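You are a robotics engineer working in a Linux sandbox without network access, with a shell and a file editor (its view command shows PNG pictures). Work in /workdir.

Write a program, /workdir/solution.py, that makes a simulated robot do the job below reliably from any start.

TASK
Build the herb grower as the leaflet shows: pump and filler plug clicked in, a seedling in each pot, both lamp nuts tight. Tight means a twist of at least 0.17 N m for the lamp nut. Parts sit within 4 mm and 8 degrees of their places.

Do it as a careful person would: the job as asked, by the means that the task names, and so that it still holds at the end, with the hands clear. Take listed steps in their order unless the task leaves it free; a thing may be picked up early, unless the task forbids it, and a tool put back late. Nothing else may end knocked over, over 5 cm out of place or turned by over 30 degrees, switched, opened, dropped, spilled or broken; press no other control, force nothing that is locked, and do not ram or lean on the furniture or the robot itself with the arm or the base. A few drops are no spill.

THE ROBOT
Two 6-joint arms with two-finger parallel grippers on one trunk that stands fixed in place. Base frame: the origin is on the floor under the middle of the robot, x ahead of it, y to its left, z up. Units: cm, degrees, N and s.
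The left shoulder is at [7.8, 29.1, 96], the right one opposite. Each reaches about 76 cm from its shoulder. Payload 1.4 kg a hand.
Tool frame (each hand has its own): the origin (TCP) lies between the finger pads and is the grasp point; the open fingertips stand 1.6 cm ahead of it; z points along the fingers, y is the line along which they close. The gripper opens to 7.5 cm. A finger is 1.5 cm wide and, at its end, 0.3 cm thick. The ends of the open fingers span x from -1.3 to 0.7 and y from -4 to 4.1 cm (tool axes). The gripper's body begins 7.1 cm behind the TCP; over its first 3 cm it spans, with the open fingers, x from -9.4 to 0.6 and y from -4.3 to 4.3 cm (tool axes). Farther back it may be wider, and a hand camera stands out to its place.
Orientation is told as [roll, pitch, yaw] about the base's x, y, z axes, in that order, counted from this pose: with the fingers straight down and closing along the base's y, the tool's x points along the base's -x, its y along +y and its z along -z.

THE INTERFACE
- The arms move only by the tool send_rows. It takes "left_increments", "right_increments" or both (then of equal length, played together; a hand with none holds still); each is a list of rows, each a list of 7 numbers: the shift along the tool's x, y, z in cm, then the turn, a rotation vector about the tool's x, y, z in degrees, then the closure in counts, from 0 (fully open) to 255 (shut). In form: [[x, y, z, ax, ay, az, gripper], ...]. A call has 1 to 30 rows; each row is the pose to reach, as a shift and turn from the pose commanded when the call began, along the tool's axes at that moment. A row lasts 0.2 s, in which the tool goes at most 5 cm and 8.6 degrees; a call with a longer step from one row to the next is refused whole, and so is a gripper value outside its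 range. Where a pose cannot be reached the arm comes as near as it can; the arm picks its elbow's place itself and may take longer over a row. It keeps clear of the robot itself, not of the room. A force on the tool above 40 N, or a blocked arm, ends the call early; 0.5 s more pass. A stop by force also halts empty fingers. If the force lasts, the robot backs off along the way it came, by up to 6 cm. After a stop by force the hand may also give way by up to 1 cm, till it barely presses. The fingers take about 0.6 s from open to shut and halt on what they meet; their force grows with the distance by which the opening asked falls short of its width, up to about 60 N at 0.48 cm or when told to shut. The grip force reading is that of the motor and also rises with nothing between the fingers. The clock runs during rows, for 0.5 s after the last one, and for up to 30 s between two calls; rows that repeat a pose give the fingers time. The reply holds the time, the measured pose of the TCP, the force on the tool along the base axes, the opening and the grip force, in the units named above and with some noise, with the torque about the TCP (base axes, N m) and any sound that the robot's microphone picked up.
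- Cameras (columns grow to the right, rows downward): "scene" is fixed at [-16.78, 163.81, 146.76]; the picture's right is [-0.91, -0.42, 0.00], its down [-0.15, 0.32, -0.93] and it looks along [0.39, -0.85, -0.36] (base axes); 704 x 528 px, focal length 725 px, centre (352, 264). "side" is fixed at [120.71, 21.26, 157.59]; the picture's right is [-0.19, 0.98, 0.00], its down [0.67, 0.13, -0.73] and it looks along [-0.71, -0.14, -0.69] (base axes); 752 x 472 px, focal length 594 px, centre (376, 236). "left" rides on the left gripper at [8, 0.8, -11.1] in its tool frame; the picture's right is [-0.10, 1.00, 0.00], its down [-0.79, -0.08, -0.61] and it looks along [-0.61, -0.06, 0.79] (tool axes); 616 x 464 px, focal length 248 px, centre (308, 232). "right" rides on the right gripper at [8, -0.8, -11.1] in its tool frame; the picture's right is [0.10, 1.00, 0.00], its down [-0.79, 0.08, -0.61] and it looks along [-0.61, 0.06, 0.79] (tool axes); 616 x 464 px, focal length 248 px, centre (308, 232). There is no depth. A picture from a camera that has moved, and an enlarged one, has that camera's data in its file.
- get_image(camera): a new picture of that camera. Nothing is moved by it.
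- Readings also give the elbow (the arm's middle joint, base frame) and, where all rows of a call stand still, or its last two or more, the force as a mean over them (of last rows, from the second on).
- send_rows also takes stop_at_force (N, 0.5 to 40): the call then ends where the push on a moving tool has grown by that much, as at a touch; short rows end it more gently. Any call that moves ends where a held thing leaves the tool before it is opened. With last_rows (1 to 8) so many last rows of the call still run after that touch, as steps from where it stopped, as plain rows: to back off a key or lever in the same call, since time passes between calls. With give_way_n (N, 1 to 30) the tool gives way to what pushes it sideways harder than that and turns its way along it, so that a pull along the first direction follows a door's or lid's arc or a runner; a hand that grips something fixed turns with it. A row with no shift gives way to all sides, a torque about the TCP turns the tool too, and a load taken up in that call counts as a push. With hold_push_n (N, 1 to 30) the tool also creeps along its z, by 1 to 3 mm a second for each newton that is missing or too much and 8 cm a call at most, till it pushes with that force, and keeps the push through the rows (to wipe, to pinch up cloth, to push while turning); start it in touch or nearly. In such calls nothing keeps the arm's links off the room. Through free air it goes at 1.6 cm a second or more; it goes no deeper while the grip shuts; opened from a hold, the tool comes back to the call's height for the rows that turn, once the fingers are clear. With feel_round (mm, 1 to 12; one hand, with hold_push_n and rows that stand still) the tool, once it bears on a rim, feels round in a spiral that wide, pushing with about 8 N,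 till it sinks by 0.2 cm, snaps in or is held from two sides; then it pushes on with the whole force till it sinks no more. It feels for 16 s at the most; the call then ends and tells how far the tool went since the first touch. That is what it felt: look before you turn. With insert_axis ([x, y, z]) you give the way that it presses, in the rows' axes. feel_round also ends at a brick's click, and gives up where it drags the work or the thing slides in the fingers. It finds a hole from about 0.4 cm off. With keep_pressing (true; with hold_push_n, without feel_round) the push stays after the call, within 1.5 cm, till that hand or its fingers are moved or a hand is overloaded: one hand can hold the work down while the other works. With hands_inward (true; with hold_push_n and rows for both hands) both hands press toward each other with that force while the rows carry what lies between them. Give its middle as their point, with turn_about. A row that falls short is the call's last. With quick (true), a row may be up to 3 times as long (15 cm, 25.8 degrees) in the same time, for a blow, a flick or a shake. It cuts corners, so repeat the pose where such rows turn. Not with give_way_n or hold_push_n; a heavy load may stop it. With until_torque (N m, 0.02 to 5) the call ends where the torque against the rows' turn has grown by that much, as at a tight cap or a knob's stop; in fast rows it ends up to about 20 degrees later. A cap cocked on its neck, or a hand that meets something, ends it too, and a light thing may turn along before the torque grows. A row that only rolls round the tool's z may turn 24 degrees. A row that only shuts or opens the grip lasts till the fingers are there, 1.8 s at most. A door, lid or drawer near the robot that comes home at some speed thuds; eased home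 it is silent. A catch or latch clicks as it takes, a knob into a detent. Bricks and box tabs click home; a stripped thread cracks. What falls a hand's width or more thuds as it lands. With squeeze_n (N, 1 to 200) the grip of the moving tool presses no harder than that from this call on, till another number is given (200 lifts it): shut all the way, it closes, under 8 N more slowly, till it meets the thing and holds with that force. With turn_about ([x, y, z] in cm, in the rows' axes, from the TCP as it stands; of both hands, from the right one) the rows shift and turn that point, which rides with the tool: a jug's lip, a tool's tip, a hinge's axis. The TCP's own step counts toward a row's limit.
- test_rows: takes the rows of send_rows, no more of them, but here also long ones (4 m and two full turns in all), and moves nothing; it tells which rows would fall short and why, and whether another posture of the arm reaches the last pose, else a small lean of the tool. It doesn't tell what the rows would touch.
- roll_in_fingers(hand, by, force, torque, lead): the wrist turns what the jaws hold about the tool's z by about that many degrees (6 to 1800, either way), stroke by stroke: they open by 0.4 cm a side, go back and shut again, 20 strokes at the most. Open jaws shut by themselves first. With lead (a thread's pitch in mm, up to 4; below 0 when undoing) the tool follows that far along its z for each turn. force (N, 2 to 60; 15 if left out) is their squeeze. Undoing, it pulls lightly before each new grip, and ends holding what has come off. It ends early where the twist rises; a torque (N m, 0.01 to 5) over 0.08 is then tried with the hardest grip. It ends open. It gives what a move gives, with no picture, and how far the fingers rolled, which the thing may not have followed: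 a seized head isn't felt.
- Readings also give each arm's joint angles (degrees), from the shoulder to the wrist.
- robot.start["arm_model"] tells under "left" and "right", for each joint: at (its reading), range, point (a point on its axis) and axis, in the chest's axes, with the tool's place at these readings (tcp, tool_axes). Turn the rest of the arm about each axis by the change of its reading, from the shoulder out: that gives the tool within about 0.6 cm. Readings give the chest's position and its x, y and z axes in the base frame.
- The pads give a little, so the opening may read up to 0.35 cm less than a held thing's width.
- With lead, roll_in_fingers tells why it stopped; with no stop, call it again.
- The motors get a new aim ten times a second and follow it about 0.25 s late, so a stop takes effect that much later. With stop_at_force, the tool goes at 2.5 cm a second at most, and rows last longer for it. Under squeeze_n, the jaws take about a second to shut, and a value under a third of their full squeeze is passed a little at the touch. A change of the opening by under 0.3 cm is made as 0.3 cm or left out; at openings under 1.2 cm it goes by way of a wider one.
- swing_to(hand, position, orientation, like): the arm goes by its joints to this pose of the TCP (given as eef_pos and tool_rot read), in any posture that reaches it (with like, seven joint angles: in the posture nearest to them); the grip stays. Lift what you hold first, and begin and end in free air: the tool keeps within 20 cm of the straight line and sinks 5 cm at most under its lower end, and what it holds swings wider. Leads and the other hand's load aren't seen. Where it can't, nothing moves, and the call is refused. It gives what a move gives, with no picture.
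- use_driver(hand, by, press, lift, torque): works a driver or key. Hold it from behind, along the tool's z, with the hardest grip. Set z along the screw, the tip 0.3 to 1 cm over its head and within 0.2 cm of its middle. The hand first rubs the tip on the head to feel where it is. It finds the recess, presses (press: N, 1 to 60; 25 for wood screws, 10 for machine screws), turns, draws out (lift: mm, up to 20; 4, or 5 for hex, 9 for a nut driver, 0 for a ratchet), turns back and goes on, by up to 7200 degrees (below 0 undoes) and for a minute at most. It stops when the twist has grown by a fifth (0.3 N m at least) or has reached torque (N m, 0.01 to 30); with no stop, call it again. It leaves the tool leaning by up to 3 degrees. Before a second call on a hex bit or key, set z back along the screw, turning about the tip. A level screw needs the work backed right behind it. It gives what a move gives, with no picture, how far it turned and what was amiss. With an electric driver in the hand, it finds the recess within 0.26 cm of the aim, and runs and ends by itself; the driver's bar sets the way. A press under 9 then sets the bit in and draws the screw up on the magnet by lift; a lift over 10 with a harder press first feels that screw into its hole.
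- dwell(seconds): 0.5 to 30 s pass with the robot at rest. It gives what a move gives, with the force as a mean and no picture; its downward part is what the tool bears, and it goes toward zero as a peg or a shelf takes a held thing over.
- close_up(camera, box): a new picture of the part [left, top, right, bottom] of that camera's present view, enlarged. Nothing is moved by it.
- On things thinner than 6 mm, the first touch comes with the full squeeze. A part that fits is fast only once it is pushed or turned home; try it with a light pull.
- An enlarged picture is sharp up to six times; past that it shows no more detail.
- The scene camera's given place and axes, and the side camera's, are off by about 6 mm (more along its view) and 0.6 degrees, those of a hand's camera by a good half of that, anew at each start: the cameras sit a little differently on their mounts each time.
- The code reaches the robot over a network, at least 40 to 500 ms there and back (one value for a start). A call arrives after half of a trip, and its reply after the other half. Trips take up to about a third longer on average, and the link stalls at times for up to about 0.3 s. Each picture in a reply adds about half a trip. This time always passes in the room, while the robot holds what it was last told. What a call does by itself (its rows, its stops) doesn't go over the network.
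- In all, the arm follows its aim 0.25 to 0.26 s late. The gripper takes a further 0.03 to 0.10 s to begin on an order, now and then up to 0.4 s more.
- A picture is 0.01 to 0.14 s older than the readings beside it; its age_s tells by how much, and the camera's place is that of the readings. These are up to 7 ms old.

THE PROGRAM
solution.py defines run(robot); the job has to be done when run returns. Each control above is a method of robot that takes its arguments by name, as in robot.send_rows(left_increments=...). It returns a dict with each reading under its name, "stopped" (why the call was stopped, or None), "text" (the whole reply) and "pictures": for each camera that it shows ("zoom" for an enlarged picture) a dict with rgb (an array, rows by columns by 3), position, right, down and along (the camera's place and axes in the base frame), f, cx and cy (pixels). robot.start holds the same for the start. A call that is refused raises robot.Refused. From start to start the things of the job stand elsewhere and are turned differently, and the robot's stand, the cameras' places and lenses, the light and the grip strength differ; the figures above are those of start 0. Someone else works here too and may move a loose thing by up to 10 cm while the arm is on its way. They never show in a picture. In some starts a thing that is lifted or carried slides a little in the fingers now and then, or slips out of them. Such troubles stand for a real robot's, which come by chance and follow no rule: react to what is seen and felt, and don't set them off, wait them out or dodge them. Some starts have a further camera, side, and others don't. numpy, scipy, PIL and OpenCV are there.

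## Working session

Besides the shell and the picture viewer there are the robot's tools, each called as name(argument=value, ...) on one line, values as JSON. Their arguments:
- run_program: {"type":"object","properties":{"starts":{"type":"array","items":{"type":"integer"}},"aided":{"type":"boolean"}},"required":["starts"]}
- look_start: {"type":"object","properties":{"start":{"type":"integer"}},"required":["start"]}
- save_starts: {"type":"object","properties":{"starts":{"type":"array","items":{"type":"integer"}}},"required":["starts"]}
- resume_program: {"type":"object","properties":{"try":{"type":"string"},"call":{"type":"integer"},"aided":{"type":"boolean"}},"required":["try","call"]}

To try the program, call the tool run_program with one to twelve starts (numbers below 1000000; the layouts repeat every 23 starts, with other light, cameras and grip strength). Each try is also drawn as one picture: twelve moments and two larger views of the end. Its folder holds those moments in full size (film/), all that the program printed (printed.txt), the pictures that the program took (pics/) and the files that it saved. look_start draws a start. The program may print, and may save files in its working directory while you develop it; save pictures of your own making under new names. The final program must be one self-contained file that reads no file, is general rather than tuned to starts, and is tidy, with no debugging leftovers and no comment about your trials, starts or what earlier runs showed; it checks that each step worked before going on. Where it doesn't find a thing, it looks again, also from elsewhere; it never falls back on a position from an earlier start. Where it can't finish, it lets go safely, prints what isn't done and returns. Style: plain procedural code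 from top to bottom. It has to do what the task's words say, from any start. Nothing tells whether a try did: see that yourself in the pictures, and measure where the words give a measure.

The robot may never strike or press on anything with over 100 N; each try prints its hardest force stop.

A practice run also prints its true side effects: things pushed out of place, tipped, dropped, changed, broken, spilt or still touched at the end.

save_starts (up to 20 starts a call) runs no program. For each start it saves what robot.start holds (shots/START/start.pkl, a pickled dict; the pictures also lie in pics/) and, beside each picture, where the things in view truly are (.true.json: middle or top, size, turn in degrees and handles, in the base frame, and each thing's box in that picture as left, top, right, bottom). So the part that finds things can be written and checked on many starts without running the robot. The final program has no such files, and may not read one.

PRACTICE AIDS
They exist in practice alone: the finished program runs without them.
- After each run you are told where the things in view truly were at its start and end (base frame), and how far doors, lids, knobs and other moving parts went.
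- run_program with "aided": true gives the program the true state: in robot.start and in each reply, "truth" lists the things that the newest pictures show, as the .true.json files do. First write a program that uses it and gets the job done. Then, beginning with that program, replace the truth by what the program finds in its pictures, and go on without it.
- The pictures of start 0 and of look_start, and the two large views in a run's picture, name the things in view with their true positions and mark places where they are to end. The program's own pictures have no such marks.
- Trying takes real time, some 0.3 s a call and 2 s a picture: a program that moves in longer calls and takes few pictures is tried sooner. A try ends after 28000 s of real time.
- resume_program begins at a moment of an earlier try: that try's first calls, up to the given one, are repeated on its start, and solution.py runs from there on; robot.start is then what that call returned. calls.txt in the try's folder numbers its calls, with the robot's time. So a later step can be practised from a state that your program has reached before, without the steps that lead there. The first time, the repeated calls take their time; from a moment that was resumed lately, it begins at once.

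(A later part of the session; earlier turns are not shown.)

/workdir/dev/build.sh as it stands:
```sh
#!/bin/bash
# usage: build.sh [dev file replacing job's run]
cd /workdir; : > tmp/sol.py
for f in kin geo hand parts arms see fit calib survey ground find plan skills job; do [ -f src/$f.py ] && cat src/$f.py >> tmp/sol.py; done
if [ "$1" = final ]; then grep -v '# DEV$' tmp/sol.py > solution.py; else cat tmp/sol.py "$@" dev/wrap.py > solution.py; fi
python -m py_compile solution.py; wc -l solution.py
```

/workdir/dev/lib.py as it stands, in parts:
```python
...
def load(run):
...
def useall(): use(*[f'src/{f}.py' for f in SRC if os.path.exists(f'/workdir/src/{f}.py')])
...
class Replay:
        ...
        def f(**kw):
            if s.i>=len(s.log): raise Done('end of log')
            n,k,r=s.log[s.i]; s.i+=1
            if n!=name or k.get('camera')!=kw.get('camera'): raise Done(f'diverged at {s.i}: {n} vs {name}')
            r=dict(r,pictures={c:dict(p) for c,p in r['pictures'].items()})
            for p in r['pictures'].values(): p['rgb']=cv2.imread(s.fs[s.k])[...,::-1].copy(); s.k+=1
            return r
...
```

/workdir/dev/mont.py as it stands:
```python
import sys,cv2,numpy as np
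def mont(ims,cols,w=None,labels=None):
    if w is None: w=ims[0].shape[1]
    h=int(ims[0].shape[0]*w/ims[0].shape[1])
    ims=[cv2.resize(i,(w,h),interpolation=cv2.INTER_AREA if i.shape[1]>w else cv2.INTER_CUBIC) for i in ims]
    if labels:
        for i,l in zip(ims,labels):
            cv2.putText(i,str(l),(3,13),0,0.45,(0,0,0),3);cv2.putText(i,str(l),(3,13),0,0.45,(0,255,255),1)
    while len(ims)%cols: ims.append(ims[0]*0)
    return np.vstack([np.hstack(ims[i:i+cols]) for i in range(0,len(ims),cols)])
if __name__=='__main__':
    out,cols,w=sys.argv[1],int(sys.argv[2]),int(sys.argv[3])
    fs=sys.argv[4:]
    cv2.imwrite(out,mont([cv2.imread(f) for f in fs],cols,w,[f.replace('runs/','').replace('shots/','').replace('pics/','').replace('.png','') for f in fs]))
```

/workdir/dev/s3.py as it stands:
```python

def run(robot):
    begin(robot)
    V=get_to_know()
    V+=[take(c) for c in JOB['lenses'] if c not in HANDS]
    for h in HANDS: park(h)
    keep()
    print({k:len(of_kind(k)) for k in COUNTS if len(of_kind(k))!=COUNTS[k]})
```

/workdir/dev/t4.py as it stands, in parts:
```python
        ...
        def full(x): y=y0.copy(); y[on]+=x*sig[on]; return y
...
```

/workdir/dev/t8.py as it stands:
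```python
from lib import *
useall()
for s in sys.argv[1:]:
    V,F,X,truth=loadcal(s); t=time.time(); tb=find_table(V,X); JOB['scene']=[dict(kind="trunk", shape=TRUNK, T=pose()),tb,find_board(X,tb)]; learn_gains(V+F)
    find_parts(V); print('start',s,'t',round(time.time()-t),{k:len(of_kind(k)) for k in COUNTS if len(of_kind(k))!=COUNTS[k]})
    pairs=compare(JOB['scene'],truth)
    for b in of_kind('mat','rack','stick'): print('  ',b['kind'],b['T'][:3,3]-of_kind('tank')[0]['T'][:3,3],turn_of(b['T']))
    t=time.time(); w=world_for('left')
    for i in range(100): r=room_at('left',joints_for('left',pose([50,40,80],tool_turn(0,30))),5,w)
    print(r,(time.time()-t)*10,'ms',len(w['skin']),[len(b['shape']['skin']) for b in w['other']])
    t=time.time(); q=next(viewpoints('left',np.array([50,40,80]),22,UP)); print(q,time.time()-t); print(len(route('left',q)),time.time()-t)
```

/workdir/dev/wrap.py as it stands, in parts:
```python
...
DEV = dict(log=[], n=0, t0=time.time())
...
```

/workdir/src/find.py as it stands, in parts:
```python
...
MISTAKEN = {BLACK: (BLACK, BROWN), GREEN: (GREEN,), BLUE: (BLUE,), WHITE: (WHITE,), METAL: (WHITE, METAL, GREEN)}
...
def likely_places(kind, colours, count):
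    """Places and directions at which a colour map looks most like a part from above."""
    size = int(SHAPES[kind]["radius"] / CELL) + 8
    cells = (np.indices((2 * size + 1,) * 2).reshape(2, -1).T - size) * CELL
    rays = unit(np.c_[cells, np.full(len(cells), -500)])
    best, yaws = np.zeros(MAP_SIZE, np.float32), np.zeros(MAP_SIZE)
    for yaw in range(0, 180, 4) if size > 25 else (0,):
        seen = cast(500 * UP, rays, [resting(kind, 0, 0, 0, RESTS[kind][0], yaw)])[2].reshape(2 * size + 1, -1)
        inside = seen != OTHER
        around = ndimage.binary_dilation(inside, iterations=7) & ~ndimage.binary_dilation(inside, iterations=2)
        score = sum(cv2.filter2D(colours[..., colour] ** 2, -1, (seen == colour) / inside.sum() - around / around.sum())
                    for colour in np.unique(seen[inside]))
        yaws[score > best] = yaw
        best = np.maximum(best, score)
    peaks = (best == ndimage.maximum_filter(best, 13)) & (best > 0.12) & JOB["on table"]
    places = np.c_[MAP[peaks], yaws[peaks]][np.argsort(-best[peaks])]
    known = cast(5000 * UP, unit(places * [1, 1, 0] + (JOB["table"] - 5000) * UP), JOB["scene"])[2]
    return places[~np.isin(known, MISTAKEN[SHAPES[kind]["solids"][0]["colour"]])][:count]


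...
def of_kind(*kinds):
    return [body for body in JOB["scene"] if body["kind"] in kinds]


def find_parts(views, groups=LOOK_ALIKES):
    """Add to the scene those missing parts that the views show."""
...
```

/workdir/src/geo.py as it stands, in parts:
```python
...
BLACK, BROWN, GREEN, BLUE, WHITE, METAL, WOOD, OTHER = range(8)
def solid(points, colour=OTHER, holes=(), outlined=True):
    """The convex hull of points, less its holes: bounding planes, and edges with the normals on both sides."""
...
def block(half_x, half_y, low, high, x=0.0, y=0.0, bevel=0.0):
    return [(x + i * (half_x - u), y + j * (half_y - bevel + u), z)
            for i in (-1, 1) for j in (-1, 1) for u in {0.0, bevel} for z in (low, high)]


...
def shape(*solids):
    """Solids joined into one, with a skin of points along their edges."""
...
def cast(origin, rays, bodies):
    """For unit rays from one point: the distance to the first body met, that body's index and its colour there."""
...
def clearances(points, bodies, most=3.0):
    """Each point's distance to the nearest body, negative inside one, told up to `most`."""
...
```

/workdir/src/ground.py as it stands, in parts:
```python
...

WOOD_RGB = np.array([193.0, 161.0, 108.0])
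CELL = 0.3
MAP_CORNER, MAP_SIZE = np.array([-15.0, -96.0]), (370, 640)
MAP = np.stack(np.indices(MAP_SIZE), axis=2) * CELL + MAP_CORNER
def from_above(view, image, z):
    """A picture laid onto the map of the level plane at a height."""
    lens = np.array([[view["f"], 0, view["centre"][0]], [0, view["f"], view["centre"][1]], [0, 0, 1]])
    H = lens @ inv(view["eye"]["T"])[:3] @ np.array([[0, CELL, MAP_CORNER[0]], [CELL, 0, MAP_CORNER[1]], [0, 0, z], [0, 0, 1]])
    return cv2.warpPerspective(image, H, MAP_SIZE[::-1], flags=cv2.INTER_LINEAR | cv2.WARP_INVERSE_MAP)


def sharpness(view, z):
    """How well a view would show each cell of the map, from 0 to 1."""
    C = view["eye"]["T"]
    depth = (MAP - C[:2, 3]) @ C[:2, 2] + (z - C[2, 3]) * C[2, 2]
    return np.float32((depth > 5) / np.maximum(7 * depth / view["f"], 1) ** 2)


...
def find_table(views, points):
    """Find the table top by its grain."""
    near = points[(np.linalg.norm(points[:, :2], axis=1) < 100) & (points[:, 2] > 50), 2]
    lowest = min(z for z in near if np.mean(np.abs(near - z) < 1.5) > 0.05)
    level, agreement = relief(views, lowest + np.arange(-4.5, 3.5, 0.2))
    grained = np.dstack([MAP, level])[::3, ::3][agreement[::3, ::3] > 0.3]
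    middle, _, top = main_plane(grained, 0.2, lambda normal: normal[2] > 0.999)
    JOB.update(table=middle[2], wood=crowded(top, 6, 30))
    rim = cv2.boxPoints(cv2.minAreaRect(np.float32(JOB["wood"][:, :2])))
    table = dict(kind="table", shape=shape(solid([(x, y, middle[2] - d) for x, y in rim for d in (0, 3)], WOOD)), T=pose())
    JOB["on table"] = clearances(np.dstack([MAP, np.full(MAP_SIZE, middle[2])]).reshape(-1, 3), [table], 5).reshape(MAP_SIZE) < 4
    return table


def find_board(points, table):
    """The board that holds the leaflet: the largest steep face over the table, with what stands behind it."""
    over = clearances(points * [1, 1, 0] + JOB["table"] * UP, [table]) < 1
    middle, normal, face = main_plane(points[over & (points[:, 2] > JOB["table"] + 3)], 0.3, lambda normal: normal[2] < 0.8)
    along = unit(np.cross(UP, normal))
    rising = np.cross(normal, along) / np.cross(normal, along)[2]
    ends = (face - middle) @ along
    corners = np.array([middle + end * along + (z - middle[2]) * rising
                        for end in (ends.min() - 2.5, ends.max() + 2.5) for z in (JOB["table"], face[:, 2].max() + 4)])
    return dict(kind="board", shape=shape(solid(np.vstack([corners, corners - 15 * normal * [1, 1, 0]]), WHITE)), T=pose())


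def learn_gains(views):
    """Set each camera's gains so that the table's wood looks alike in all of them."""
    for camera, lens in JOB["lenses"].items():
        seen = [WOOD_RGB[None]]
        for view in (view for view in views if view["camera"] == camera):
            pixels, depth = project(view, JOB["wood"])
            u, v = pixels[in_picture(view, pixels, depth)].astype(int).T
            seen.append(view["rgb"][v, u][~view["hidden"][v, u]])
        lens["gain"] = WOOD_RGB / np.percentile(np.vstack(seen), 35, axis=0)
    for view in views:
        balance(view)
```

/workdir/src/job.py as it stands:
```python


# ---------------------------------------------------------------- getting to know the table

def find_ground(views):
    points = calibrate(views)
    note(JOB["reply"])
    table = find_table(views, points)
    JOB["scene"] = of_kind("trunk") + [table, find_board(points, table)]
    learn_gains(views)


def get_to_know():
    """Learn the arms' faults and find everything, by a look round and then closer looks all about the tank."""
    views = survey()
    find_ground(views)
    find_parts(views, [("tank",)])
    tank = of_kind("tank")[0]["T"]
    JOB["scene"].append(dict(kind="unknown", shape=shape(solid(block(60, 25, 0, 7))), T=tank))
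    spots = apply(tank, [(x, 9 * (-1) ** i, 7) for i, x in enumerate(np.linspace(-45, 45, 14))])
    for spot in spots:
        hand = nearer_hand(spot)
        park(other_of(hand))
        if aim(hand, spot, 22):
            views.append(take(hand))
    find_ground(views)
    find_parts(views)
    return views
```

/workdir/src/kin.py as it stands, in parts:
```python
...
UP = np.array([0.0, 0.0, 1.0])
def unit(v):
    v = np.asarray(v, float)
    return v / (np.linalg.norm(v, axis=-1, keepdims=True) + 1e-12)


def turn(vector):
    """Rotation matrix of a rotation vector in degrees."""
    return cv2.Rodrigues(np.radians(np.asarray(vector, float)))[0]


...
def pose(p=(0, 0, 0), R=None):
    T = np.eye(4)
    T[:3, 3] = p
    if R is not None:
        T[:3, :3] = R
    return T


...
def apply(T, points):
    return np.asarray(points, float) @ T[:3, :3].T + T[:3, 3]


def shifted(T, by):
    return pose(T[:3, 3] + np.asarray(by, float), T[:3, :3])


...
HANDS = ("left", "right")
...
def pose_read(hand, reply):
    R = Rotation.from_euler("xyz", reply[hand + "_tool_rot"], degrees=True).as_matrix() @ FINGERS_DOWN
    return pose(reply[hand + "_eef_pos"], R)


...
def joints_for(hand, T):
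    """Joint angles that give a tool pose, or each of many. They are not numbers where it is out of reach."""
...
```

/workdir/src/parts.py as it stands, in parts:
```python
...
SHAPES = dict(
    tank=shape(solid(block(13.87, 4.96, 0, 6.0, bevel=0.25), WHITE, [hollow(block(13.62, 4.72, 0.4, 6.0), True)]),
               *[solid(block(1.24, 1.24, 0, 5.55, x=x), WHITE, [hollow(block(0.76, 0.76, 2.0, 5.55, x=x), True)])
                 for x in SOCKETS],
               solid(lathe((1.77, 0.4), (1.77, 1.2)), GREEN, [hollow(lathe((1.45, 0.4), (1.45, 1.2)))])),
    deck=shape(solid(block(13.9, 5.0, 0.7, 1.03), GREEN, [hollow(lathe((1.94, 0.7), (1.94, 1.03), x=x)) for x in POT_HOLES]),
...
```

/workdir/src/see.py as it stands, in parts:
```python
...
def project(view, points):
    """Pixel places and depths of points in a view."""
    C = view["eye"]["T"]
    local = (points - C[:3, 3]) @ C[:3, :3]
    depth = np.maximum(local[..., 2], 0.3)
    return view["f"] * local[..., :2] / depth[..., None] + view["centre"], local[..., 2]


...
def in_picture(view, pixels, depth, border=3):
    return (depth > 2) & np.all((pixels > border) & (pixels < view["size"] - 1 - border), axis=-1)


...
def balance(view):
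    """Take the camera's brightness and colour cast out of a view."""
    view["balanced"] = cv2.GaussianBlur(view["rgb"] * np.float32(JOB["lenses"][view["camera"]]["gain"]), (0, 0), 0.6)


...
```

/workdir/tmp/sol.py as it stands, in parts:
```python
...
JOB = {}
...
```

View /workdir/tmp/g.png

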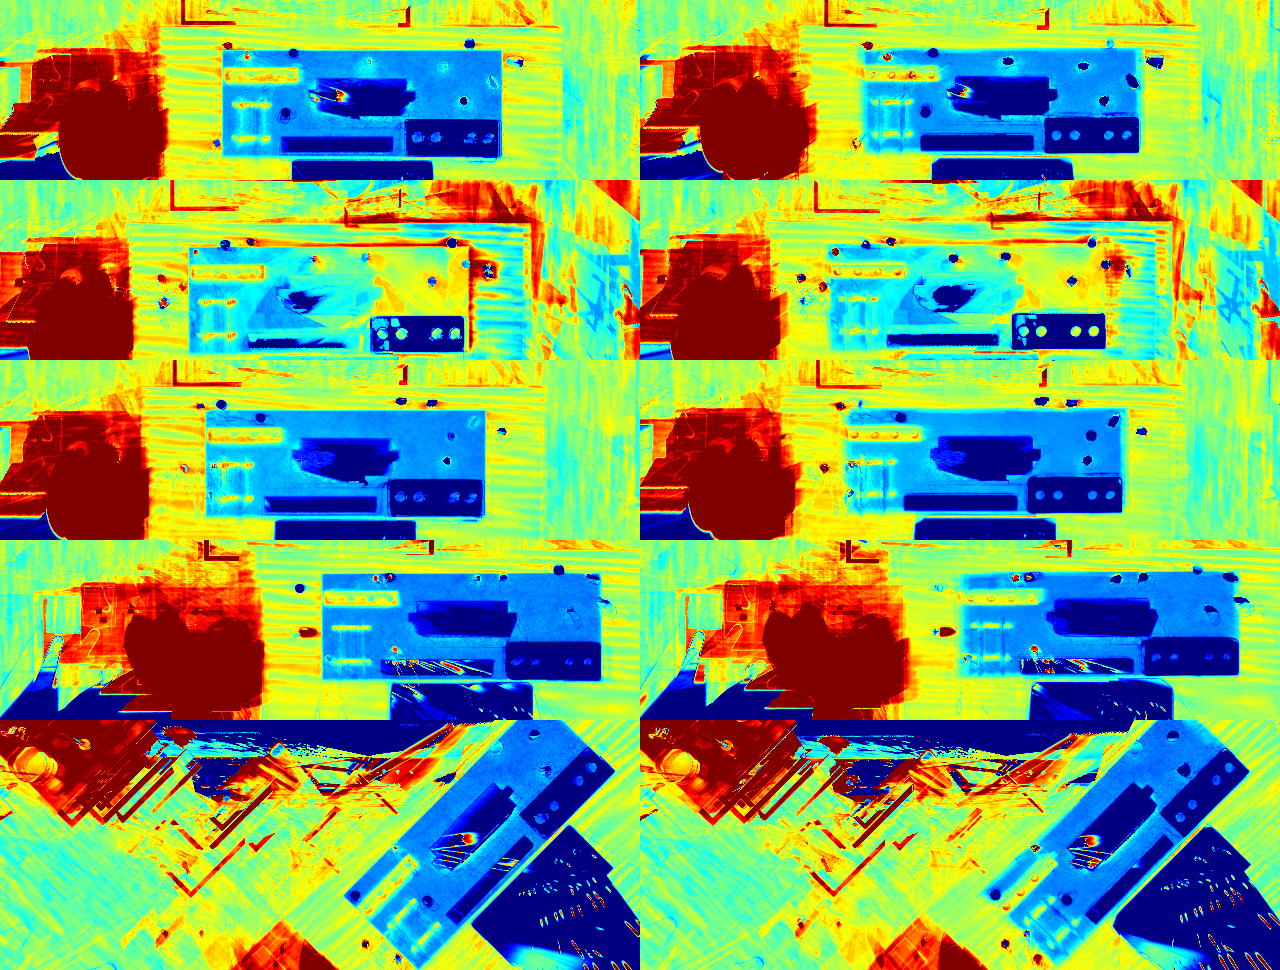

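```bash
cd /workdir && python - <<'E'
s=open('src/ground.py').read()
s=s.replace('WOOD_RGB = np.array([193.0, 161.0, 108.0])','WOOD_RGB, MAT_RGB = np.array([193.0, 161.0, 108.0]), np.array([162.0, 148.0, 115.0])')
s=s.replace('''    return dict(kind="board", shape=shape(solid(np.vstack([corners, corners - 15 * normal * [1, 1, 0]]), WHITE)), T=pose())
''','''    JOB["square"] = np.array([along, np.cross(UP, along), UP]).T
    return dict(kind="board", shape=shape(solid(np.vstack([corners, corners - 15 * normal * [1, 1, 0]]), WHITE)), T=pose())


def find_slab(views, kind, half_x, half_y, low, high, warmer, allowed):
    """A slab that lies square to the board, found by being warmer or cooler in colour than what is round it."""
    total, weights = np.zeros(MAP_SIZE, np.float32), 1e-3
    for view in views:
        rgb = from_above(view, view["balanced"], high)
        weight = from_above(view, np.float32(~view["hidden"]), high) * sharpness(view, high) ** 2
        total += np.clip(np.log((rgb[..., 0] + 12) / (rgb[..., 1] + 12)), 0.06, 0.25) * weight
        weights += weight
    size = int((half_x + half_y) / CELL) + 5
    cells = (np.stack(np.indices((2 * size + 1,) * 2), axis=2) - size) * CELL @ JOB["square"][:2, :2]
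    outside = (np.abs(cells) - [half_x, half_y]).max(2)
    inner, outer = (outside > -0.8) & (outside < 0), (outside > 0) & (outside < 0.8)
    score = cv2.filter2D(total / weights, -1, warmer * (inner / inner.sum() - outer / outer.sum())) * allowed
    x, y = MAP.reshape(-1, 2)[score.argmax()]
    return dict(kind=kind, shape=shape(solid(block(half_x, half_y, low, high), WOOD)), T=pose([x, y, 0], JOB["square"]))


def off_by(bodies, z, most=5.0):
    """For each cell of the map at a height, the distance to some bodies."""
    return clearances(np.dstack([MAP, np.full(MAP_SIZE, z)]).reshape(-1, 3), bodies, most).reshape(MAP_SIZE)


def find_fittings(views):
    """The mat, and on it the seedlings' rack and the two sticks that the posts lie on."""
    top = JOB["mat"] = JOB["table"] + 0.9
    found = [find_slab(views, "mat", 42, 16, top - 3, top, -1, JOB["on table"])]
    inside = ndimage.binary_erosion(off_by(found, top - 0.5) < 0, iterations=10)
    learn_gains(views, np.c_[MAP[inside], np.full(inside.sum(), top)][::7], MAT_RGB, 50)
    found.append(find_slab(views, "rack", 11.2, 2.3, top - 1, top + 1.5, 1, inside))
    for _ in range(2):
        found.append(find_slab(views, "stick", 5.6, 0.45, top - 1, top + 0.8, 1, inside & (off_by(found[1:], top) > 2.5)))
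    return found
''')
s=s.replace('''clearances(np.dstack([MAP, np.full(MAP_SIZE, middle[2])]).reshape(-1, 3), [table], 5).reshape(MAP_SIZE) < 4''','off_by([table], middle[2]) < 4')
a=s.index('def learn_gains')
s=s[:a]+'''def learn_gains(views, points, colour, percentile):
    """Set each camera's gains so that a surface has its known colour."""
    for camera in {view["camera"] for view in views}:
        seen = [colour[None]]
        for view in (view for view in views if view["camera"] == camera):
            pixels, depth = project(view, points)
            u, v = pixels[in_picture(view, pixels, depth)].astype(int).T
            rgb = view["rgb"][v, u]
            seen.append(rgb[~view["hidden"][v, u] & (rgb[:, 0] > 1.1 * rgb[:, 2] + 8)])
        JOB["lenses"][camera]["gain"] = colour / np.percentile(np.vstack(seen), percentile, axis=0)
        print('   gain',camera,JOB["lenses"][camera]["gain"])  # DEV
    for view in views:
        balance(view)
'''
open('src/ground.py','w').write(s)
s=open('src/job.py').read()
s=s.replace('''    learn_gains(views)
''','''    learn_gains(views, JOB["wood"], WOOD_RGB, 35)
    JOB["scene"] += find_fittings(views)
''')
s=s.replace('''    find_parts(views, [("tank",)])
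    tank = of_kind("tank")[0]["T"]
    JOB["scene"].append(dict(kind="unknown", shape=shape(solid(block(60, 25, 0, 7))), T=tank))
    spots = apply(tank, [(x, 9 * (-1) ** i, 7) for i, x in enumerate(np.linspace(-45, 45, 14))])
    for spot in spots:
''','''    mat = shifted(of_kind("mat")[0]["T"], JOB["mat"] * UP)
    JOB["scene"].append(dict(kind="unknown", shape=shape(solid(block(60, 25, 0, 7))), T=mat))
    for spot in apply(mat, [(x, 8 * (-1) ** i - 3, 5) for i, x in enumerate(np.linspace(-46, 46, 14))]):
''').replace('all about the tank','all over the mat').replace('aim(hand, spot, 22)','aim(hand, spot, 23)')
open('src/job.py','w').write(s)
s=open('src/find.py').read()
s=s.replace('''    known = cast(5000 * UP, unit(places * [1, 1, 0] + (JOB["table"] - 5000) * UP), JOB["scene"])[2]
    return places[~np.isin(known, MISTAKEN[SHAPES[kind]["solids"][0]["colour"]])][:count]
''','''    for offset in ((0, 0), (0.7, 0.7), (0.7, -0.7), (-0.7, 0.7), (-0.7, -0.7)):
        rays = unit(np.c_[places[:, :2] + offset, np.full(len(places), JOB["table"] - 5000)])
        places = places[~np.isin(cast(5000 * UP, rays, JOB["scene"])[2], MISTAKEN[SHAPES[kind]["solids"][0]["colour"]])]
    return places[:count]
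''')
open('src/find.py','w').write(s)
s=open('dev/t8.py').read().replace("learn_gains(V+F)","learn_gains(V,JOB['wood'],WOOD_RGB,35); JOB['scene']+=find_fittings(V)")
s=s[:s.index('    t=time.time(); w=')]
open('dev/t8.py','w').write(s)
E
export OMP_NUM_THREADS=1; (python dev/t8.py 0 3 > tmp/a.txt &  python dev/t8.py 5 12 > tmp/b.txt; wait); cat tmp/a.txt tmp/b.txt | grep -vE '^      .*(pot|nut|deck|bar|tank|plug|seedl|pump|post)' | cut -c1-150;  dev/build.sh dev/s3.py
```

```text
   gain right [1.08 1.12 1.19]
   gain left [0.96 0.97 0.99]
   gain right [1.25 1.26 1.35]
   gain left [1.07 1.08 1.13]
start 0 t 51 {}
   mat [  2.9    0.09 -74.91] [ -0.    -0.   -90.13]
   rack [ -6.4  -29.61 -74.91] [ -0.    -0.   -90.13]
   stick [  2.6  -30.81 -74.91] [ -0.    -0.   -90.13]
   stick [ 12.2  -30.51 -74.91] [ -0.    -0.   -90.13]
   gain right [0.99 0.98 0.98]
   gain left [0.76 0.7  0.72]
   gain right [1.15 1.13 1.15]
   gain left [0.77 0.79 0.8 ]
start 3 t 49 {}
  TILT lamp nut [43.2, -28.5, 75.1] 31 112
   mat [  3.11  -0.02 -74.83] [ -0.     0.   -89.96]
   rack [ -6.49 -29.12 -74.83] [ -0.     0.   -89.96]
   stick [  2.81 -30.62 -74.83] [ -0.     0.   -89.96]
   stick [ 12.41 -30.62 -74.83] [ -0.     0.   -89.96]
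   gain left [1.08 1.07 1.08]
   gain right [1.04 1.05 1.08]
   gain left [1.2  1.18 1.2 ]
   gain right [1.27 1.3  1.35]
start 5 t 46 {'pot': 3, 'pump': 0}
  MISSING grow pot [-2.8, 66.7, 77.0] 0
  MISSING water pump [-2.1, 78.1, 75.3] 92
  TILT filler plug [7.8, 63.9, 75.8] 0 29
   mat [  2.     2.13 -74.82] [ -0.   0. -45.]
   rack [ 17.   -26.37 -74.82] [ -0.   0. -45.]
   stick [ 23.9  -19.77 -74.82] [ -0.   0. -45.]
   stick [ 30.8  -12.87 -74.82] [ -0.   0. -45.]
   gain left [0.99 0.96 0.97]
   gain right [0.98 0.98 0.99]
   gain left [1.08 1.04 1.08]
   gain right [1.07 1.06 1.1 ]
start 12 t 45 {'seedling': 3}
  MISSING seedling plug [57.4, -37.9, 75.5] 80
   mat [  2.85   0.08 -74.84] [ -0.    -0.   -90.12]
   rack [ -6.45 -29.32 -74.84] [ -0.    -0.   -90.12]
   stick [  2.55 -30.52 -74.84] [ -0.    -0.   -90.12]
   stick [ 12.15 -30.52 -74.84] [ -0.    -0.   -90.12]
1291 solution.py
```

```bash
cd /workdir && sed -i 's/np.array(\[162.0, 148.0, 115.0\])/np.array([145.0, 133.0, 101.0])/' src/ground.py && dev/build.sh dev/s3.py
```

```text
1291 solution.py
```

run_program(starts=[0,3,5,12], aided=true)

```text
start 0: the program ran to its end; ended at 152 s after 78 calls; force stops 0; side effects: none; picture: runs/013_start0/film.png
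truly, at the start (base frame, cm): grower tank middle [52.0, 12.5, 77.9], turned -90.0 degrees; pot deck middle [64.5, 39.5, 76.4], turned -90.0 degrees; grow pot middle [42.3, 58.2, 75.8], turned 177.0 degrees; seedling plug middle [41.0, -22.0, 78.2], turned -85.0 degrees; grow pot middle [54.0, 43.0, 77.0], turned -90.0 degrees; seedling plug middle [46.2, -14.8, 78.2], turned -53.0 degrees; grow pot middle [43.6, 36.9, 77.0], turned -158.0 degrees; seedling plug middle [37.6, -27.7, 77.3], turned -103.0 degrees; grow pot middle [42.2, 14.3, 77.0], turned -91.0 degrees; seedling plug middle [66.8, -31.1, 77.3], turned -44.0 degrees; lamp post middle [60.6, -17.5, 76.4], turned -90.0 degrees; lamp post middle [60.6, -24.0, 76.4], turned -90.0 degrees; lamp bar middle [66.8, 5.0, 75.7], turned -90.0 degrees; water pump middle [48.1, 51.5, 76.2], turned -147.0 degrees; filler plug middle [37.0, 44.8, 74.9], turned 141.0 degrees; lamp nut middle [57.6, -10.5, 75.5], turned -115.0 degrees
truly, at the end (base frame, cm): grower tank middle [52.0, 12.5, 77.9], turned -90.0 degrees; pot deck middle [64.5, 39.5, 76.4], turned -90.0 degrees; grow pot middle [42.3, 58.2, 75.8], turned 177.0 degrees; seedling plug middle [41.0, -22.0, 78.2], turned -85.0 degrees; grow pot middle [54.0, 43.0, 77.0], turned -90.0 degrees; seedling plug middle [46.2, -14.8, 78.2], turned -53.0 degrees; grow pot middle [43.6, 36.9, 77.0], turned -158.0 degrees; seedling plug middle [37.6, -27.7, 77.3], turned -103.0 degrees; grow pot middle [42.2, 14.3, 77.0], turned -91.0 degrees; seedling plug middle [66.8, -31.1, 77.3], turned -44.0 degrees; lamp post middle [60.6, -17.5, 76.4], turned -90.0 degrees; lamp post middle [60.6, -24.0, 76.4], turned -90.0 degrees; lamp bar middle [66.8, 5.0, 75.7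], turned -90.0 degrees; water pump middle [48.1, 51.5, 76.2], turned -147.0 degrees; filler plug middle [37.0, 44.8, 74.9], turned 141.0 degrees; lamp nut middle [57.6, -10.5, 75.5], turned -115.0 degrees
36 jit [0.02 0.01 0.02 0.02 0.02 0.02] 289
   sightings 2849 18 median miss px 0.33 jit [0.03 0.02 0.02 0.02 0.03 0.02] 315
   gain left [0.96 0.97 1.  ]
   gain right [1.08 1.1  1.19]
   gain left [0.97 0.97 0.99]
   gain right [1.11 1.13 1.19]
   sightings 2928 7 median miss px 0.43 jit [0.03 0.02 0.02 0.02 0.02 0.02] 354
   sightings 4165 21 median miss px 0.41 jit [0.03 0.02 0.02 0.03 0.03 0.02] 401
   gain left [0.96 0.97 1.  ]
   gain right [1.08 1.11 1.19]
   gain left [0.95 0.96 0.98]
   gain right [1.13 1.16 1.23]
      52 12 6 tank 0 g184.3 s0.97 m0.93|
      95 68 6 tank 4 g35.8 s0.19 m0.19|
      93 63 6 tank 3 g-36.2 s-0.18 m0.11|
      64 40 6 deck 0 g152.8 s0.96 m0.93|
      67 5 6 bar 0 g80.4 s0.91 m0.98|
      37 45 6 plug 0 g6.0 s0.87 m0.96| plug 28 g5.8 s0.83 m0.69| plug 32 g5.7 s0.87 m0.66|
      40 -8 6 nut 0 g4.0 s0.79 m0.95| nut 119 g3.7 s0.83 m0.65| nut 75 g3.5 s0.83 m0.58|
      58 -10 6 nut 0 g4.1 s0.84 m0.98| nut 110 g4.0 s0.90 m0.69| nut 72 g3.9 s0.90 m0.64|
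      79 -4 6 nut 0 g0.0 s0.00 m0.00| nut 90 g0.0 s0.00 m0.00| nut 90 g0.0 s0.00 m0.00|
      79 -1 6 nut 0 g0.0 s0.00 m0.00| nut 90 g0.0 s0.00 m0.00| nut 90 g0.0 s0.00 m0.00|
      86 6 6 nut 0 g0.0 s0.00 m0.00| nut 90 g0.0 s0.00 m0.00| nut 90 g0.0 s0.00 m0.00|
      42 58 6 pot 75 g13.8 s0.83 m0.84| pot 168 g12.5 s0.75 m0.38| pot 62 g12.1 s0.71 m0.36|
      42 14 6 pot 0 g17.6 s0.93 m0.99| pot 90 g13.3 s0.77 m0.29| pot 82 g13.0 s0.72 m0.27|
      44 37 6 pot 0 g17.0 s0.86 m1.00| pot 174 g12.0 s0.63 m0.31| pot 71 g11.8 s0.61 m0.27|
      54 43 6 pot 0 g14.9 s0.83 m0.99| pot 171 g11.4 s0.62 m0.55| pot 97 g10.8 s0.62 m0.26|
      49 51 6 pump 91 g9.3 s0.84 m0.84| pump 83 g8.5 s0.78 m0.61| pot 87 g6.6 s0.43 m0.28|
      67 -31 6 seedling 2 g8.6 s0.70 m0.76| seedling 45 g7.1 s0.54 m0.44| seedling 49 g6.9 s0.53 m0.39|
      38 -28 6 seedling 0 g7.6 s0.69 m0.88| pump 7 g4.7 s0.46 m0.48| seedling 71 g3.8 s0.30 m0.28|
      46 -15 6 seedling 1 g6.3 s0.65 m0.96| pump 6 g4.0 s0.44 m0.43| seedling 82 g2.3 s0.44 m0.15|
      41 -22 6 seedling 0 g7.4 s0.67 m0.93| pump 2 g4.8 s0.46 m0.42| seedling 78 g2.5 s0.19 m0.19|
      61 -18 6 post 90 g10.6 s0.47 m0.70| post 89 g8.7 s0.40 m0.53|
      61 -24 6 post 89 g13.7 s0.59 m0.75| post 89 g12.2 s0.55 m0.57|
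      91 64 6 post 89 g8.2 s0.40 m0.58| post 91 g8.2 s0.39 m0.50|
      96 59 6 post 88 g3.4 s0.25 m0.32| post 90 g1.9 s0.13 m0.31|
      93 70 6 post 91 g0.7 s0.05 m0.30| post 91 g0.2 s0.01 m0.29|
[78 152s] kept 
{}
real 329 s, cpu 118 s

start 3: the program ran to its end; ended at 149 s after 78 calls; force stops 0; side effects: none; picture: runs/013_start3/film.png
truly, at the start (base frame, cm): grower tank middle [57.0, 2.5, 77.9], turned -90.0 degrees; pot deck middle [69.5, 29.5, 76.4], turned -90.0 degrees; grow pot middle [49.2, 43.7, 77.0], turned -73.0 degrees; seedling plug middle [55.8, -41.2, 77.3], turned 77.0 degrees; grow pot middle [54.2, 33.5, 77.0], turned 63.0 degrees; seedling plug middle [42.4, -20.9, 77.3], turned 88.0 degrees; grow pot middle [46.9, 13.7, 77.0], turned -118.0 degrees; seedling plug middle [45.4, -37.4, 78.2], turned -164.0 degrees; grow pot middle [47.5, -2.0, 77.0], turned -55.0 degrees; seedling plug middle [53.2, -47.7, 77.3], turned 45.0 degrees; lamp post middle [65.6, -27.5, 76.4], turned -90.0 degrees; lamp post middle [65.6, -34.0, 76.4], turned -90.0 degrees; lamp bar middle [71.8, -5.0, 75.7], turned -90.0 degrees; water pump middle [51.8, 50.5, 75.3], turned -66.0 degrees; filler plug middle [42.9, 39.5, 75.0], turned -6.0 degrees; lamp nut middle [43.2, -28.5, 75.1], turned 55.0 degrees
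truly, at the end (base frame, cm): grower tank middle [57.0, 2.5, 77.9], turned -90.0 degrees; pot deck middle [69.5, 29.5, 76.4], turned -90.0 degrees; grow pot middle [49.2, 43.7, 77.0], turned -73.0 degrees; seedling plug middle [55.8, -41.2, 77.3], turned 77.0 degrees; grow pot middle [54.2, 33.5, 77.0], turned 63.0 degrees; seedling plug middle [42.4, -20.9, 77.3], turned 88.0 degrees; grow pot middle [46.9, 13.7, 77.0], turned -118.0 degrees; seedling plug middle [45.4, -37.4, 78.2], turned -164.0 degrees; grow pot middle [47.5, -2.0, 77.0], turned -55.0 degrees; seedling plug middle [53.2, -47.7, 77.3], turned 45.0 degrees; lamp post middle [65.6, -27.5, 76.4], turned -90.0 degrees; lamp post middle [65.6, -34.0, 76.4], turned -90.0 degrees; lamp bar middle [71.8, -5.0, 75.7], turned -90.0 degrees; water pump middle [51.8, 50.5, 75.3], turned -66.0 degrees; filler plug middle [42.9, 39.5, 75.0], turned -6.0 degrees; lamp nut middle [43.2, -28.5, 75.1], turned 55.0 degrees
ngs 1512 0 median miss px 7.96 jit [0.03 0.02 0.02 0.02 0.02 0.02] 190
   sightings 2082 9 median miss px 0.3 jit [0.03 0.02 0.03 0.03 0.03 0.02] 229
   gain right [0.99 0.99 0.99]
   gain left [0.76 0.7  0.72]
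   gain right [1.03 1.02 1.01]
   gain left [0.69 0.71 0.71]
   sightings 2490 0 median miss px 0.5 jit [0.03 0.02 0.02 0.03 0.03 0.02] 299
   sightings 3658 18 median miss px 0.37 jit [0.04 0.02 0.03 0.03 0.04 0.03] 343
   gain right [0.97 0.96 0.96]
   gain left [0.76 0.7  0.73]
   gain right [1.   0.99 0.98]
   gain left [0.67 0.7  0.7 ]
      57 2 6 tank 0 g215.3 s0.96 m0.80|
      96 67 6 tank 0 g-10.5 s-0.06 m0.18|
      69 29 6 deck 0 g140.9 s0.98 m0.98|
      72 -5 6 bar 0 g68.5 s0.96 m0.99|
      43 39 6 plug 11 g5.9 s0.82 m0.96| plug 33 g5.8 s0.84 m0.73| plug 169 g5.9 s0.82 m0.64|
      43 -28 6 nut 31 g4.2 s0.85 m0.97| nut 108 g3.6 s0.85 m0.63| nut 74 g3.6 s0.82 m0.62|
      61 -47 6 nut 2 g2.4 s0.52 m0.77| nut 115 g2.4 s0.53 m0.61| nut 59 g2.4 s0.52 m0.59|
      85 -9 6 nut 0 g0.0 s0.00 m0.00| nut 90 g0.0 s0.00 m0.00| nut 90 g0.0 s0.00 m0.00|
      84 -13 6 nut 0 g0.0 s0.00 m0.00| nut 90 g0.0 s0.00 m0.00| nut 90 g0.0 s0.00 m0.00|
      80 -8 6 nut 0 g0.0 s0.00 m0.00| nut 90 g0.0 s0.00 m0.00| nut 90 g0.0 s0.00 m0.00|
      47 14 6 pot 0 g17.5 s0.91 m1.00| pot 89 g12.9 s0.75 m0.33| pot 80 g12.6 s0.70 m0.33|
      54 34 6 pot 0 g17.2 s0.89 m1.00| pot 92 g12.6 s0.68 m0.28| pot 91 g12.6 s0.71 m0.26|
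      48 -2 6 pot 0 g17.7 s0.90 m1.00| pot 169 g12.4 s0.65 m0.38| pot 78 g12.4 s0.67 m0.29|
      49 44 6 pot 0 g16.5 s0.88 m0.95| pot 160 g12.4 s0.69 m0.33| pot 98 g12.2 s0.65 m0.33|
      51 50 6 pump 93 g6.3 s0.81 m0.96| pump 79 g5.8 s0.77 m0.55| seedling 97 g4.0 s0.48 m0.45|
      42 -21 6 seedling 0 g7.5 s0.71 m0.94| pump 6 g4.7 s0.46 m0.43| seedling 68 g3.8 s0.31 m0.25|
      53 -48 6 seedling 0 g8.2 s0.71 m0.99| pump 6 g4.7 s0.44 m0.44| seedling 41 g4.9 s0.39 m0.37|
      56 -41 6 seedling 0 g8.4 s0.73 m0.95| pump 9 g4.9 s0.46 m0.49| seedling 43 g4.6 s0.35 m0.31|
      45 -38 6 seedling 0 g8.1 s0.68 m0.97| pump 5 g4.7 s0.43 m0.43| seedling 76 g4.0 s0.30 m0.31|
      66 -28 6 post 90 g12.4 s0.59 m0.82| post 88 g10.6 s0.52 m0.60|
      66 -34 6 post 90 g12.5 s0.53 m0.78| post 89 g11.2 s0.50 m0.56|
      96 57 6 post 85 g3.8 s0.17 m0.52| post 93 g3.3 s0.15 m0.50|
      66 -19 6 post 87 g-13.1 s-0.70 m0.05| post 91 g-15.3 s-0.73 m0.08|
      66 8 6 post 86 g-4.9 s-0.47 m0.09| post 92 g-4.9 s-0.40 m0.14|
[78 149s] kept 
{}
real 309 s, cpu 109 s

start 5: the program ran to its end; ended at 142 s after 77 calls; force stops 0; side effects: none; picture: runs/013_start5/film.png
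truly, at the start (base frame, cm): grower tank middle [35.0, 45.6, 77.9], turned -45.0 degrees; pot deck middle [24.7, 73.5, 76.4], turned -45.0 degrees; grow pot middle [-2.8, 66.7, 77.0], turned 30.0 degrees; seedling plug middle [41.3, 22.5, 78.2], turned -148.0 degrees; grow pot middle [17.9, 66.7, 77.0], turned 70.0 degrees; seedling plug middle [70.0, 13.4, 77.3], turned -148.0 degrees; grow pot middle [20.3, 38.4, 76.1], turned -172.0 degrees; seedling plug middle [74.3, 23.1, 77.3], turned 11.0 degrees; grow pot middle [11.7, 52.6, 77.0], turned -105.0 degrees; seedling plug middle [66.9, 19.9, 78.2], turned -131.0 degrees; lamp post middle [62.3, 30.5, 76.4], turned -45.0 degrees; lamp post middle [66.9, 25.9, 76.4], turned -45.0 degrees; lamp bar middle [50.8, 50.8, 75.7], turned -45.0 degrees; water pump middle [-2.1, 78.1, 75.3], turned 124.0 degrees; filler plug middle [7.8, 63.9, 75.8], turned 21.0 degrees; lamp nut middle [57.0, 32.0, 75.5], turned -125.0 degrees
truly, at the end (base frame, cm): grower tank middle [35.0, 45.6, 77.9], turned -45.0 degrees; pot deck middle [24.7, 73.5, 76.4], turned -45.0 degrees; grow pot middle [-2.8, 66.7, 77.0], turned 30.0 degrees; seedling plug middle [41.3, 22.5, 78.2], turned -148.0 degrees; grow pot middle [17.9, 66.7, 77.0], turned 70.0 degrees; seedling plug middle [70.0, 13.4, 77.3], turned -148.0 degrees; grow pot middle [20.3, 38.4, 76.1], turned -172.0 degrees; seedling plug middle [74.3, 23.1, 77.3], turned 11.0 degrees; grow pot middle [11.7, 52.6, 77.0], turned -105.0 degrees; seedling plug middle [66.9, 19.9, 78.2], turned -131.0 degrees; lamp post middle [62.3, 30.5, 76.4], turned -45.0 degrees; lamp post middle [66.9, 25.9, 76.4], turned -45.0 degrees; lamp bar middle [50.8, 50.8, 75.7], turned -45.0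 degrees; water pump middle [-2.1, 78.1, 75.3], turned 124.0 degrees; filler plug middle [7.8, 63.9, 75.8], turned 21.0 degrees; lamp nut middle [57.0, 32.0, 75.5], turned -125.0 degrees
   sightings 2498 7 median miss px 7.6 jit [0.02 0.01 0.01 0.02 0.02 0.02] 231
   sightings 3217 26 median miss px 0.27 jit [0.02 0.02 0.02 0.02 0.03 0.02] 316
   gain left [1.08 1.07 1.08]
   gain right [1.04 1.05 1.08]
   gain left [1.08 1.07 1.06]
   gain right [1.14 1.18 1.2 ]
   sightings 3041 7 median miss px 0.35 jit [0.03 0.02 0.02 0.02 0.03 0.03] 306
   sightings 4675 30 median miss px 0.35 jit [0.04 0.02 0.02 0.03 0.03 0.03] 422
   gain left [1.07 1.07 1.07]
   gain right [1.04 1.05 1.08]
   gain left [1.07 1.06 1.05]
   gain right [1.14 1.18 1.2 ]
      35 45 6 tank 0 g155.5 s0.97 m0.93|
      27 44 6 tank 4 g-36.3 s-0.47 m0.10|
      39 32 6 tank 3 g-73.2 s-0.62 m0.09|
      25 73 6 deck 0 g152.0 s0.99 m0.93|
      51 51 6 bar 0 g75.1 s0.97 m0.96|
      32 70 6 bar 0 g-12.5 s-0.34 m0.15|
      8 64 6 plug 1 g6.6 s0.87 m0.97| plug 21 g6.6 s0.90 m0.80| plug 31 g6.6 s0.88 m0.75|
      56 10 6 nut 1 g4.3 s0.85 m0.98| nut 61 g4.2 s0.85 m0.75| nut 120 g4.3 s0.85 m0.72|
      57 32 6 nut 0 g4.6 s0.91 m0.97| nut 108 g4.2 s0.95 m0.61| nut 112 g4.3 s0.94 m0.57|
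      65 52 6 nut 0 g0.0 s0.00 m0.00| nut 90 g0.0 s0.00 m0.00| nut 90 g0.0 s0.00 m0.00|
      60 55 6 nut 0 g0.0 s0.00 m0.00| nut 90 g0.0 s0.00 m0.00| nut 90 g0.0 s0.00 m0.00|
      51 65 6 nut 0 g0.0 s0.00 m0.00| nut 90 g0.0 s0.00 m0.00| nut 90 g0.0 s0.00 m0.00|
      20 38 6 pot 0 g12.4 s0.73 m0.98| pot 59 g10.7 s0.62 m0.51| pot 172 g10.7 s0.61 m0.50|
      12 52 6 pot 2 g16.0 s0.90 m0.99| pot 172 g14.8 s0.80 m0.80| pot 74 g12.5 s0.76 m0.31|
      -3 66 4 pot 1 g11.8 s0.79 m0.98| pot 53 g9.6 s0.65 m0.48| pot 172 g9.5 s0.66 m0.35|
      18 67 6 pot 1 g16.7 s0.89 m0.98| pot 78 g12.4 s0.70 m0.29| pot 73 g12.2 s0.68 m0.29|
      -2 77 6 pump 91 g5.6 s0.64 m0.95| pump 85 g5.3 s0.61 m0.66| pump 78 g3.8 s0.43 m0.32|
      74 23 6 seedling 1 g7.9 s0.66 m0.88| seedling 57 g6.2 s0.47 m0.39| pump 5 g5.0 s0.45 m0.53|
      70 14 6 seedling 1 g8.2 s0.66 m0.97| seedling 34 g7.7 s0.62 m0.62| seedling 40 g7.2 s0.56 m0.58|
      67 20 6 seedling 1 g7.0 s0.59 m0.94| seedling 67 g4.9 s0.38 m0.42| pump 6 g3.7 s0.35 m0.49|
      41 22 6 seedling 0 g6.1 s0.64 m0.95| pump 3 g3.7 s0.40 m0.45| seedling 50 g1.3 s0.11 m0.24|
      63 31 6 post 91 g14.1 s0.62 m0.81| post 89 g11.7 s0.53 m0.59|
      67 26 6 post 93 g10.3 s0.52 m0.69| post 89 g8.3 s0.43 m0.63|
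[77 142s] kept 
{}
real 319 s, cpu 111 s

start 12: the program ran to its end; ended at 159 s after 78 calls; force stops 0; side effects: none; picture: runs/013_start12/film.png
truly, at the start (base frame, cm): grower tank middle [52.0, 7.5, 77.9], turned -90.0 degrees; pot deck middle [64.5, 34.5, 76.4], turned -90.0 degrees; grow pot middle [53.8, 49.0, 77.0], turned -82.0 degrees; seedling plug middle [55.9, -34.3, 78.2], turned -50.0 degrees; grow pot middle [54.2, 41.9, 77.0], turned -126.0 degrees; seedling plug middle [36.3, -22.8, 77.3], turned 45.0 degrees; grow pot middle [42.4, 19.1, 77.0], turned 158.0 degrees; seedling plug middle [65.4, -43.4, 75.5], turned 43.0 degrees; grow pot middle [55.8, 32.0, 77.0], turned 82.0 degrees; seedling plug middle [57.4, -37.9, 75.5], turned 153.0 degrees; lamp post middle [60.6, -22.5, 76.4], turned -90.0 degrees; lamp post middle [60.6, -29.0, 76.4], turned -90.0 degrees; lamp bar middle [66.8, 0.0, 75.7], turned -90.0 degrees; water pump middle [49.1, 56.1, 75.3], turned 61.0 degrees; filler plug middle [46.0, 37.5, 75.8], turned -90.0 degrees; lamp nut middle [49.3, -41.4, 74.6], turned 124.0 degrees
truly, at the end (base frame, cm): grower tank middle [52.0, 7.5, 77.9], turned -90.0 degrees; pot deck middle [64.5, 34.5, 76.4], turned -90.0 degrees; grow pot middle [53.8, 49.0, 77.0], turned -82.0 degrees; seedling plug middle [55.9, -34.3, 78.2], turned -50.0 degrees; grow pot middle [54.2, 41.9, 77.0], turned -126.0 degrees; seedling plug middle [36.3, -22.8, 77.3], turned 45.0 degrees; grow pot middle [42.4, 19.1, 77.0], turned 158.0 degrees; seedling plug middle [65.4, -43.4, 75.5], turned 43.0 degrees; grow pot middle [55.8, 32.0, 77.0], turned 82.0 degrees; seedling plug middle [57.4, -37.9, 75.5], turned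 153.0 degrees; lamp post middle [60.6, -22.5, 76.4], turned -90.0 degrees; lamp post middle [60.6, -29.0, 76.4], turned -90.0 degrees; lamp bar middle [66.8, 0.0, 75.7], turned -90.0 degrees; water pump middle [49.1, 56.1, 75.3], turned 61.0 degrees; filler plug middle [46.0, 37.5, 75.8], turned -90.0 degrees; lamp nut middle [49.3, -41.4, 74.6], turned 124.0 degrees
   sightings 2590 0 median miss px 3.42 jit [0.02 0.02 0.02 0.01 0.02 0.02] 315
   sightings 3154 13 median miss px 0.31 jit [0.02 0.02 0.02 0.02 0.02 0.02] 352
   gain left [0.99 0.96 0.98]
   gain right [0.98 0.98 0.99]
   gain left [0.97 0.94 0.95]
   gain right [0.96 0.96 0.96]
   sightings 3428 0 median miss px 0.44 jit [0.04 0.02 0.02 0.02 0.02 0.02] 387
   sightings 4556 24 median miss px 0.38 jit [0.04 0.02 0.02 0.03 0.03 0.02] 454
   gain left [0.99 0.96 0.97]
   gain right [0.99 0.99 1.  ]
   gain left [0.96 0.94 0.95]
   gain right [0.98 0.98 0.99]
      52 8 6 tank 0 g201.2 s0.97 m0.90|
      96 59 6 tank 2 g-7.6 s-0.04 m0.13|
      91 57 6 tank 0 g-55.1 s-0.28 m0.10|
      64 34 6 deck 0 g165.8 s0.99 m0.92|
      67 0 6 bar 0 g80.4 s0.95 m0.97|
      46 38 6 plug 0 g6.5 s0.88 m0.98| plug 39 g6.3 s0.90 m0.68| plug 46 g6.3 s0.91 m0.67|
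      49 -41 6 nut 1 g3.1 s0.66 m0.98| nut 92 g2.9 s0.69 m0.64| nut 89 g2.7 s0.66 m0.64|
      53 -13 6 nut 0 g3.9 s0.87 m0.99| nut 122 g3.8 s0.89 m0.58| nut 80 g3.4 s0.94 m0.60|
      79 -8 6 nut 0 g0.0 s0.00 m0.00| nut 90 g0.0 s0.00 m0.00| nut 90 g0.0 s0.00 m0.00|
      76 10 6 nut 0 g0.0 s0.00 m0.00| nut 90 g0.0 s0.00 m0.00| nut 90 g0.0 s0.00 m0.00|
      80 1 6 nut 0 g0.0 s0.00 m0.00| nut 90 g0.0 s0.00 m0.00| nut 90 g0.0 s0.00 m0.00|
      42 19 6 pot 0 g17.7 s0.92 m0.99| pot 100 g13.7 s0.77 m0.37| pot 163 g14.2 s0.72 m0.29|
      56 32 6 pot 0 g17.5 s0.89 m0.98| pot 87 g13.0 s0.69 m0.31| pot 97 g13.0 s0.70 m0.24|
      54 42 6 pot 0 g15.9 s0.90 m0.95| pot 168 g13.1 s0.72 m0.42| pot 57 g12.1 s0.71 m0.39|
      54 49 6 pot 0 g16.1 s0.84 m0.98| pot 161 g12.1 s0.67 m0.37| pot 73 g10.9 s0.63 m0.24|
      56 -36 6 seedling 2 g9.7 s0.77 m0.52| seedling 74 g9.7 s0.82 m0.36| seedling 83 g9.5 s0.75 m0.32|
      64 -43 6 seedling 81 g8.6 s0.73 m0.99| seedling 89 g6.8 s0.59 m0.56| seedling 97 g7.0 s0.63 m0.51|
      36 -23 6 seedling 0 g6.9 s0.66 m0.93| pump 4 g4.3 s0.45 m0.50| seedling 84 g2.6 s0.19 m0.31|
      48 55 6 pump 92 g7.5 s0.78 m0.91| pump 83 g6.6 s0.67 m0.57| pump 116 g3.4 s0.34 m0.28|
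      61 -22 6 post 90 g13.3 s0.63 m0.80| post 88 g12.4 s0.62 m0.58|
      61 -29 6 post 90 g15.4 s0.66 m0.83| post 87 g14.1 s0.63 m0.58|
      96 55 6 post 88 g4.9 s0.38 m0.28| post 92 g2.6 s0.19 m0.27|
      92 64 6 post 91 g2.8 s0.19 m0.23| post 89 g2.1 s0.13 m0.26|
      91 59 6 post 90 g8.0 s0.36 m0.52| post 90 g7.2 s0.32 m0.52|
[78 159s] kept 
{'seedling': 3}
real 332 s, cpu 117 s
```

```bash
cd /workdir && cat > dev/t15.py <<'E'
from lib import *
useall()
for run in sys.argv[1:]:
    start,log=pickle.load(open(f'runs/{run}/log.pkl','rb'))
    for h in HANDS:
        C=pose_read(h,start); qc=joints_for(h,C); way=np.zeros(6); R=[]; 
        for n,k,r in log:
            if n!='send_rows': continue
            if r['stopped']: C=pose_read(h,r); continue
            if h+'_increments' not in k: continue
            for row in k[h+'_increments']:
                T=C@pose(row[:3],turn(row[3:6])); q=joints_for(h,T); way=np.clip(way+(q-qc)/0.5,-1,1); qc=q
            C=T; R.append((qc-joints_for(h,pose_read(h,r)),way,qc,C[:3,3]-pose_read(h,r)[:3,3]))
        E,W,Q,P=map(np.array,zip(*R))
        fits=[np.linalg.lstsq(np.c_[W[:,j],np.ones(len(W))],E[:,j],rcond=None)[0] for j in range(6)]; f=np.array(fits)
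        print(run,h,len(E),'fric',f[:,0],'const',f[:,1],'res',(E-W*f[:,0]-f[:,1]).std(0),'P',P.mean(0),P.std(0))
E
python dev/t15.py 013_start0 013_start3 013_start5 013_start12
```

```text
013_start0 left 25 fric [0.11 0.29 0.2  0.25 0.27 0.22] const [-0.04  0.02 -0.04 -0.02  0.06 -0.06] res [0.1  0.22 0.31 0.29 0.14 0.16] P [-0.01 -0.04  0.02] [0.08 0.08 0.15]
013_start0 right 22 fric [0.12 0.31 0.13 0.1  0.27 0.21] const [-0.03 -0.04  0.03 -0.03  0.    0.01] res [0.1  0.17 0.21 0.24 0.12 0.15] P [-0.02 -0.04  0.01] [0.06 0.09 0.18]
013_start3 left 23 fric [0.12 0.39 0.3  0.21 0.21 0.26] const [-0.08 -0.01 -0.02 -0.01  0.09  0.05] res [0.1  0.25 0.29 0.32 0.14 0.18] P [-0.01 -0.03  0.02] [0.09 0.11 0.2 ]
013_start3 right 24 fric [0.1  0.36 0.25 0.19 0.22 0.08] const [-0.02 -0.04  0.06 -0.13 -0.03 -0.02] res [0.09 0.14 0.18 0.27 0.15 0.24] P [-0.01 -0.02 -0.  ] [0.08 0.07 0.2 ]
013_start5 left 30 fric [0.09 0.28 0.21 0.17 0.25 0.27] const [-0.03  0.04 -0.09  0.08  0.07  0.03] res [0.13 0.23 0.25 0.21 0.16 0.21] P [-0.02 -0.01  0.01] [0.1  0.13 0.19]
013_start5 right 16 fric [0.05 0.26 0.16 0.12 0.24 0.18] const [-0.04  0.03 -0.08  0.01  0.05  0.05] res [0.14 0.18 0.23 0.23 0.18 0.21] P [ 0.   -0.02  0.05] [0.09 0.07 0.16]
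013_start12 left 24 fric [0.16 0.43 0.25 0.16 0.23 0.2 ] const [-0.03 -0.02 -0.01 -0.06  0.01  0.02] res [0.2  0.33 0.52 0.34 0.2  0.22] P [ 0.   -0.02  0.03] [0.14 0.12 0.19]
013_start12 right 23 fric [0.09 0.29 0.16 0.14 0.19 0.26] const [-0.    0.03 -0.05  0.03  0.    0.01] res [0.15 0.27 0.3  0.19 0.15 0.21] P [-0.02 -0.01 -0.  ] [0.13 0.08 0.18]
```

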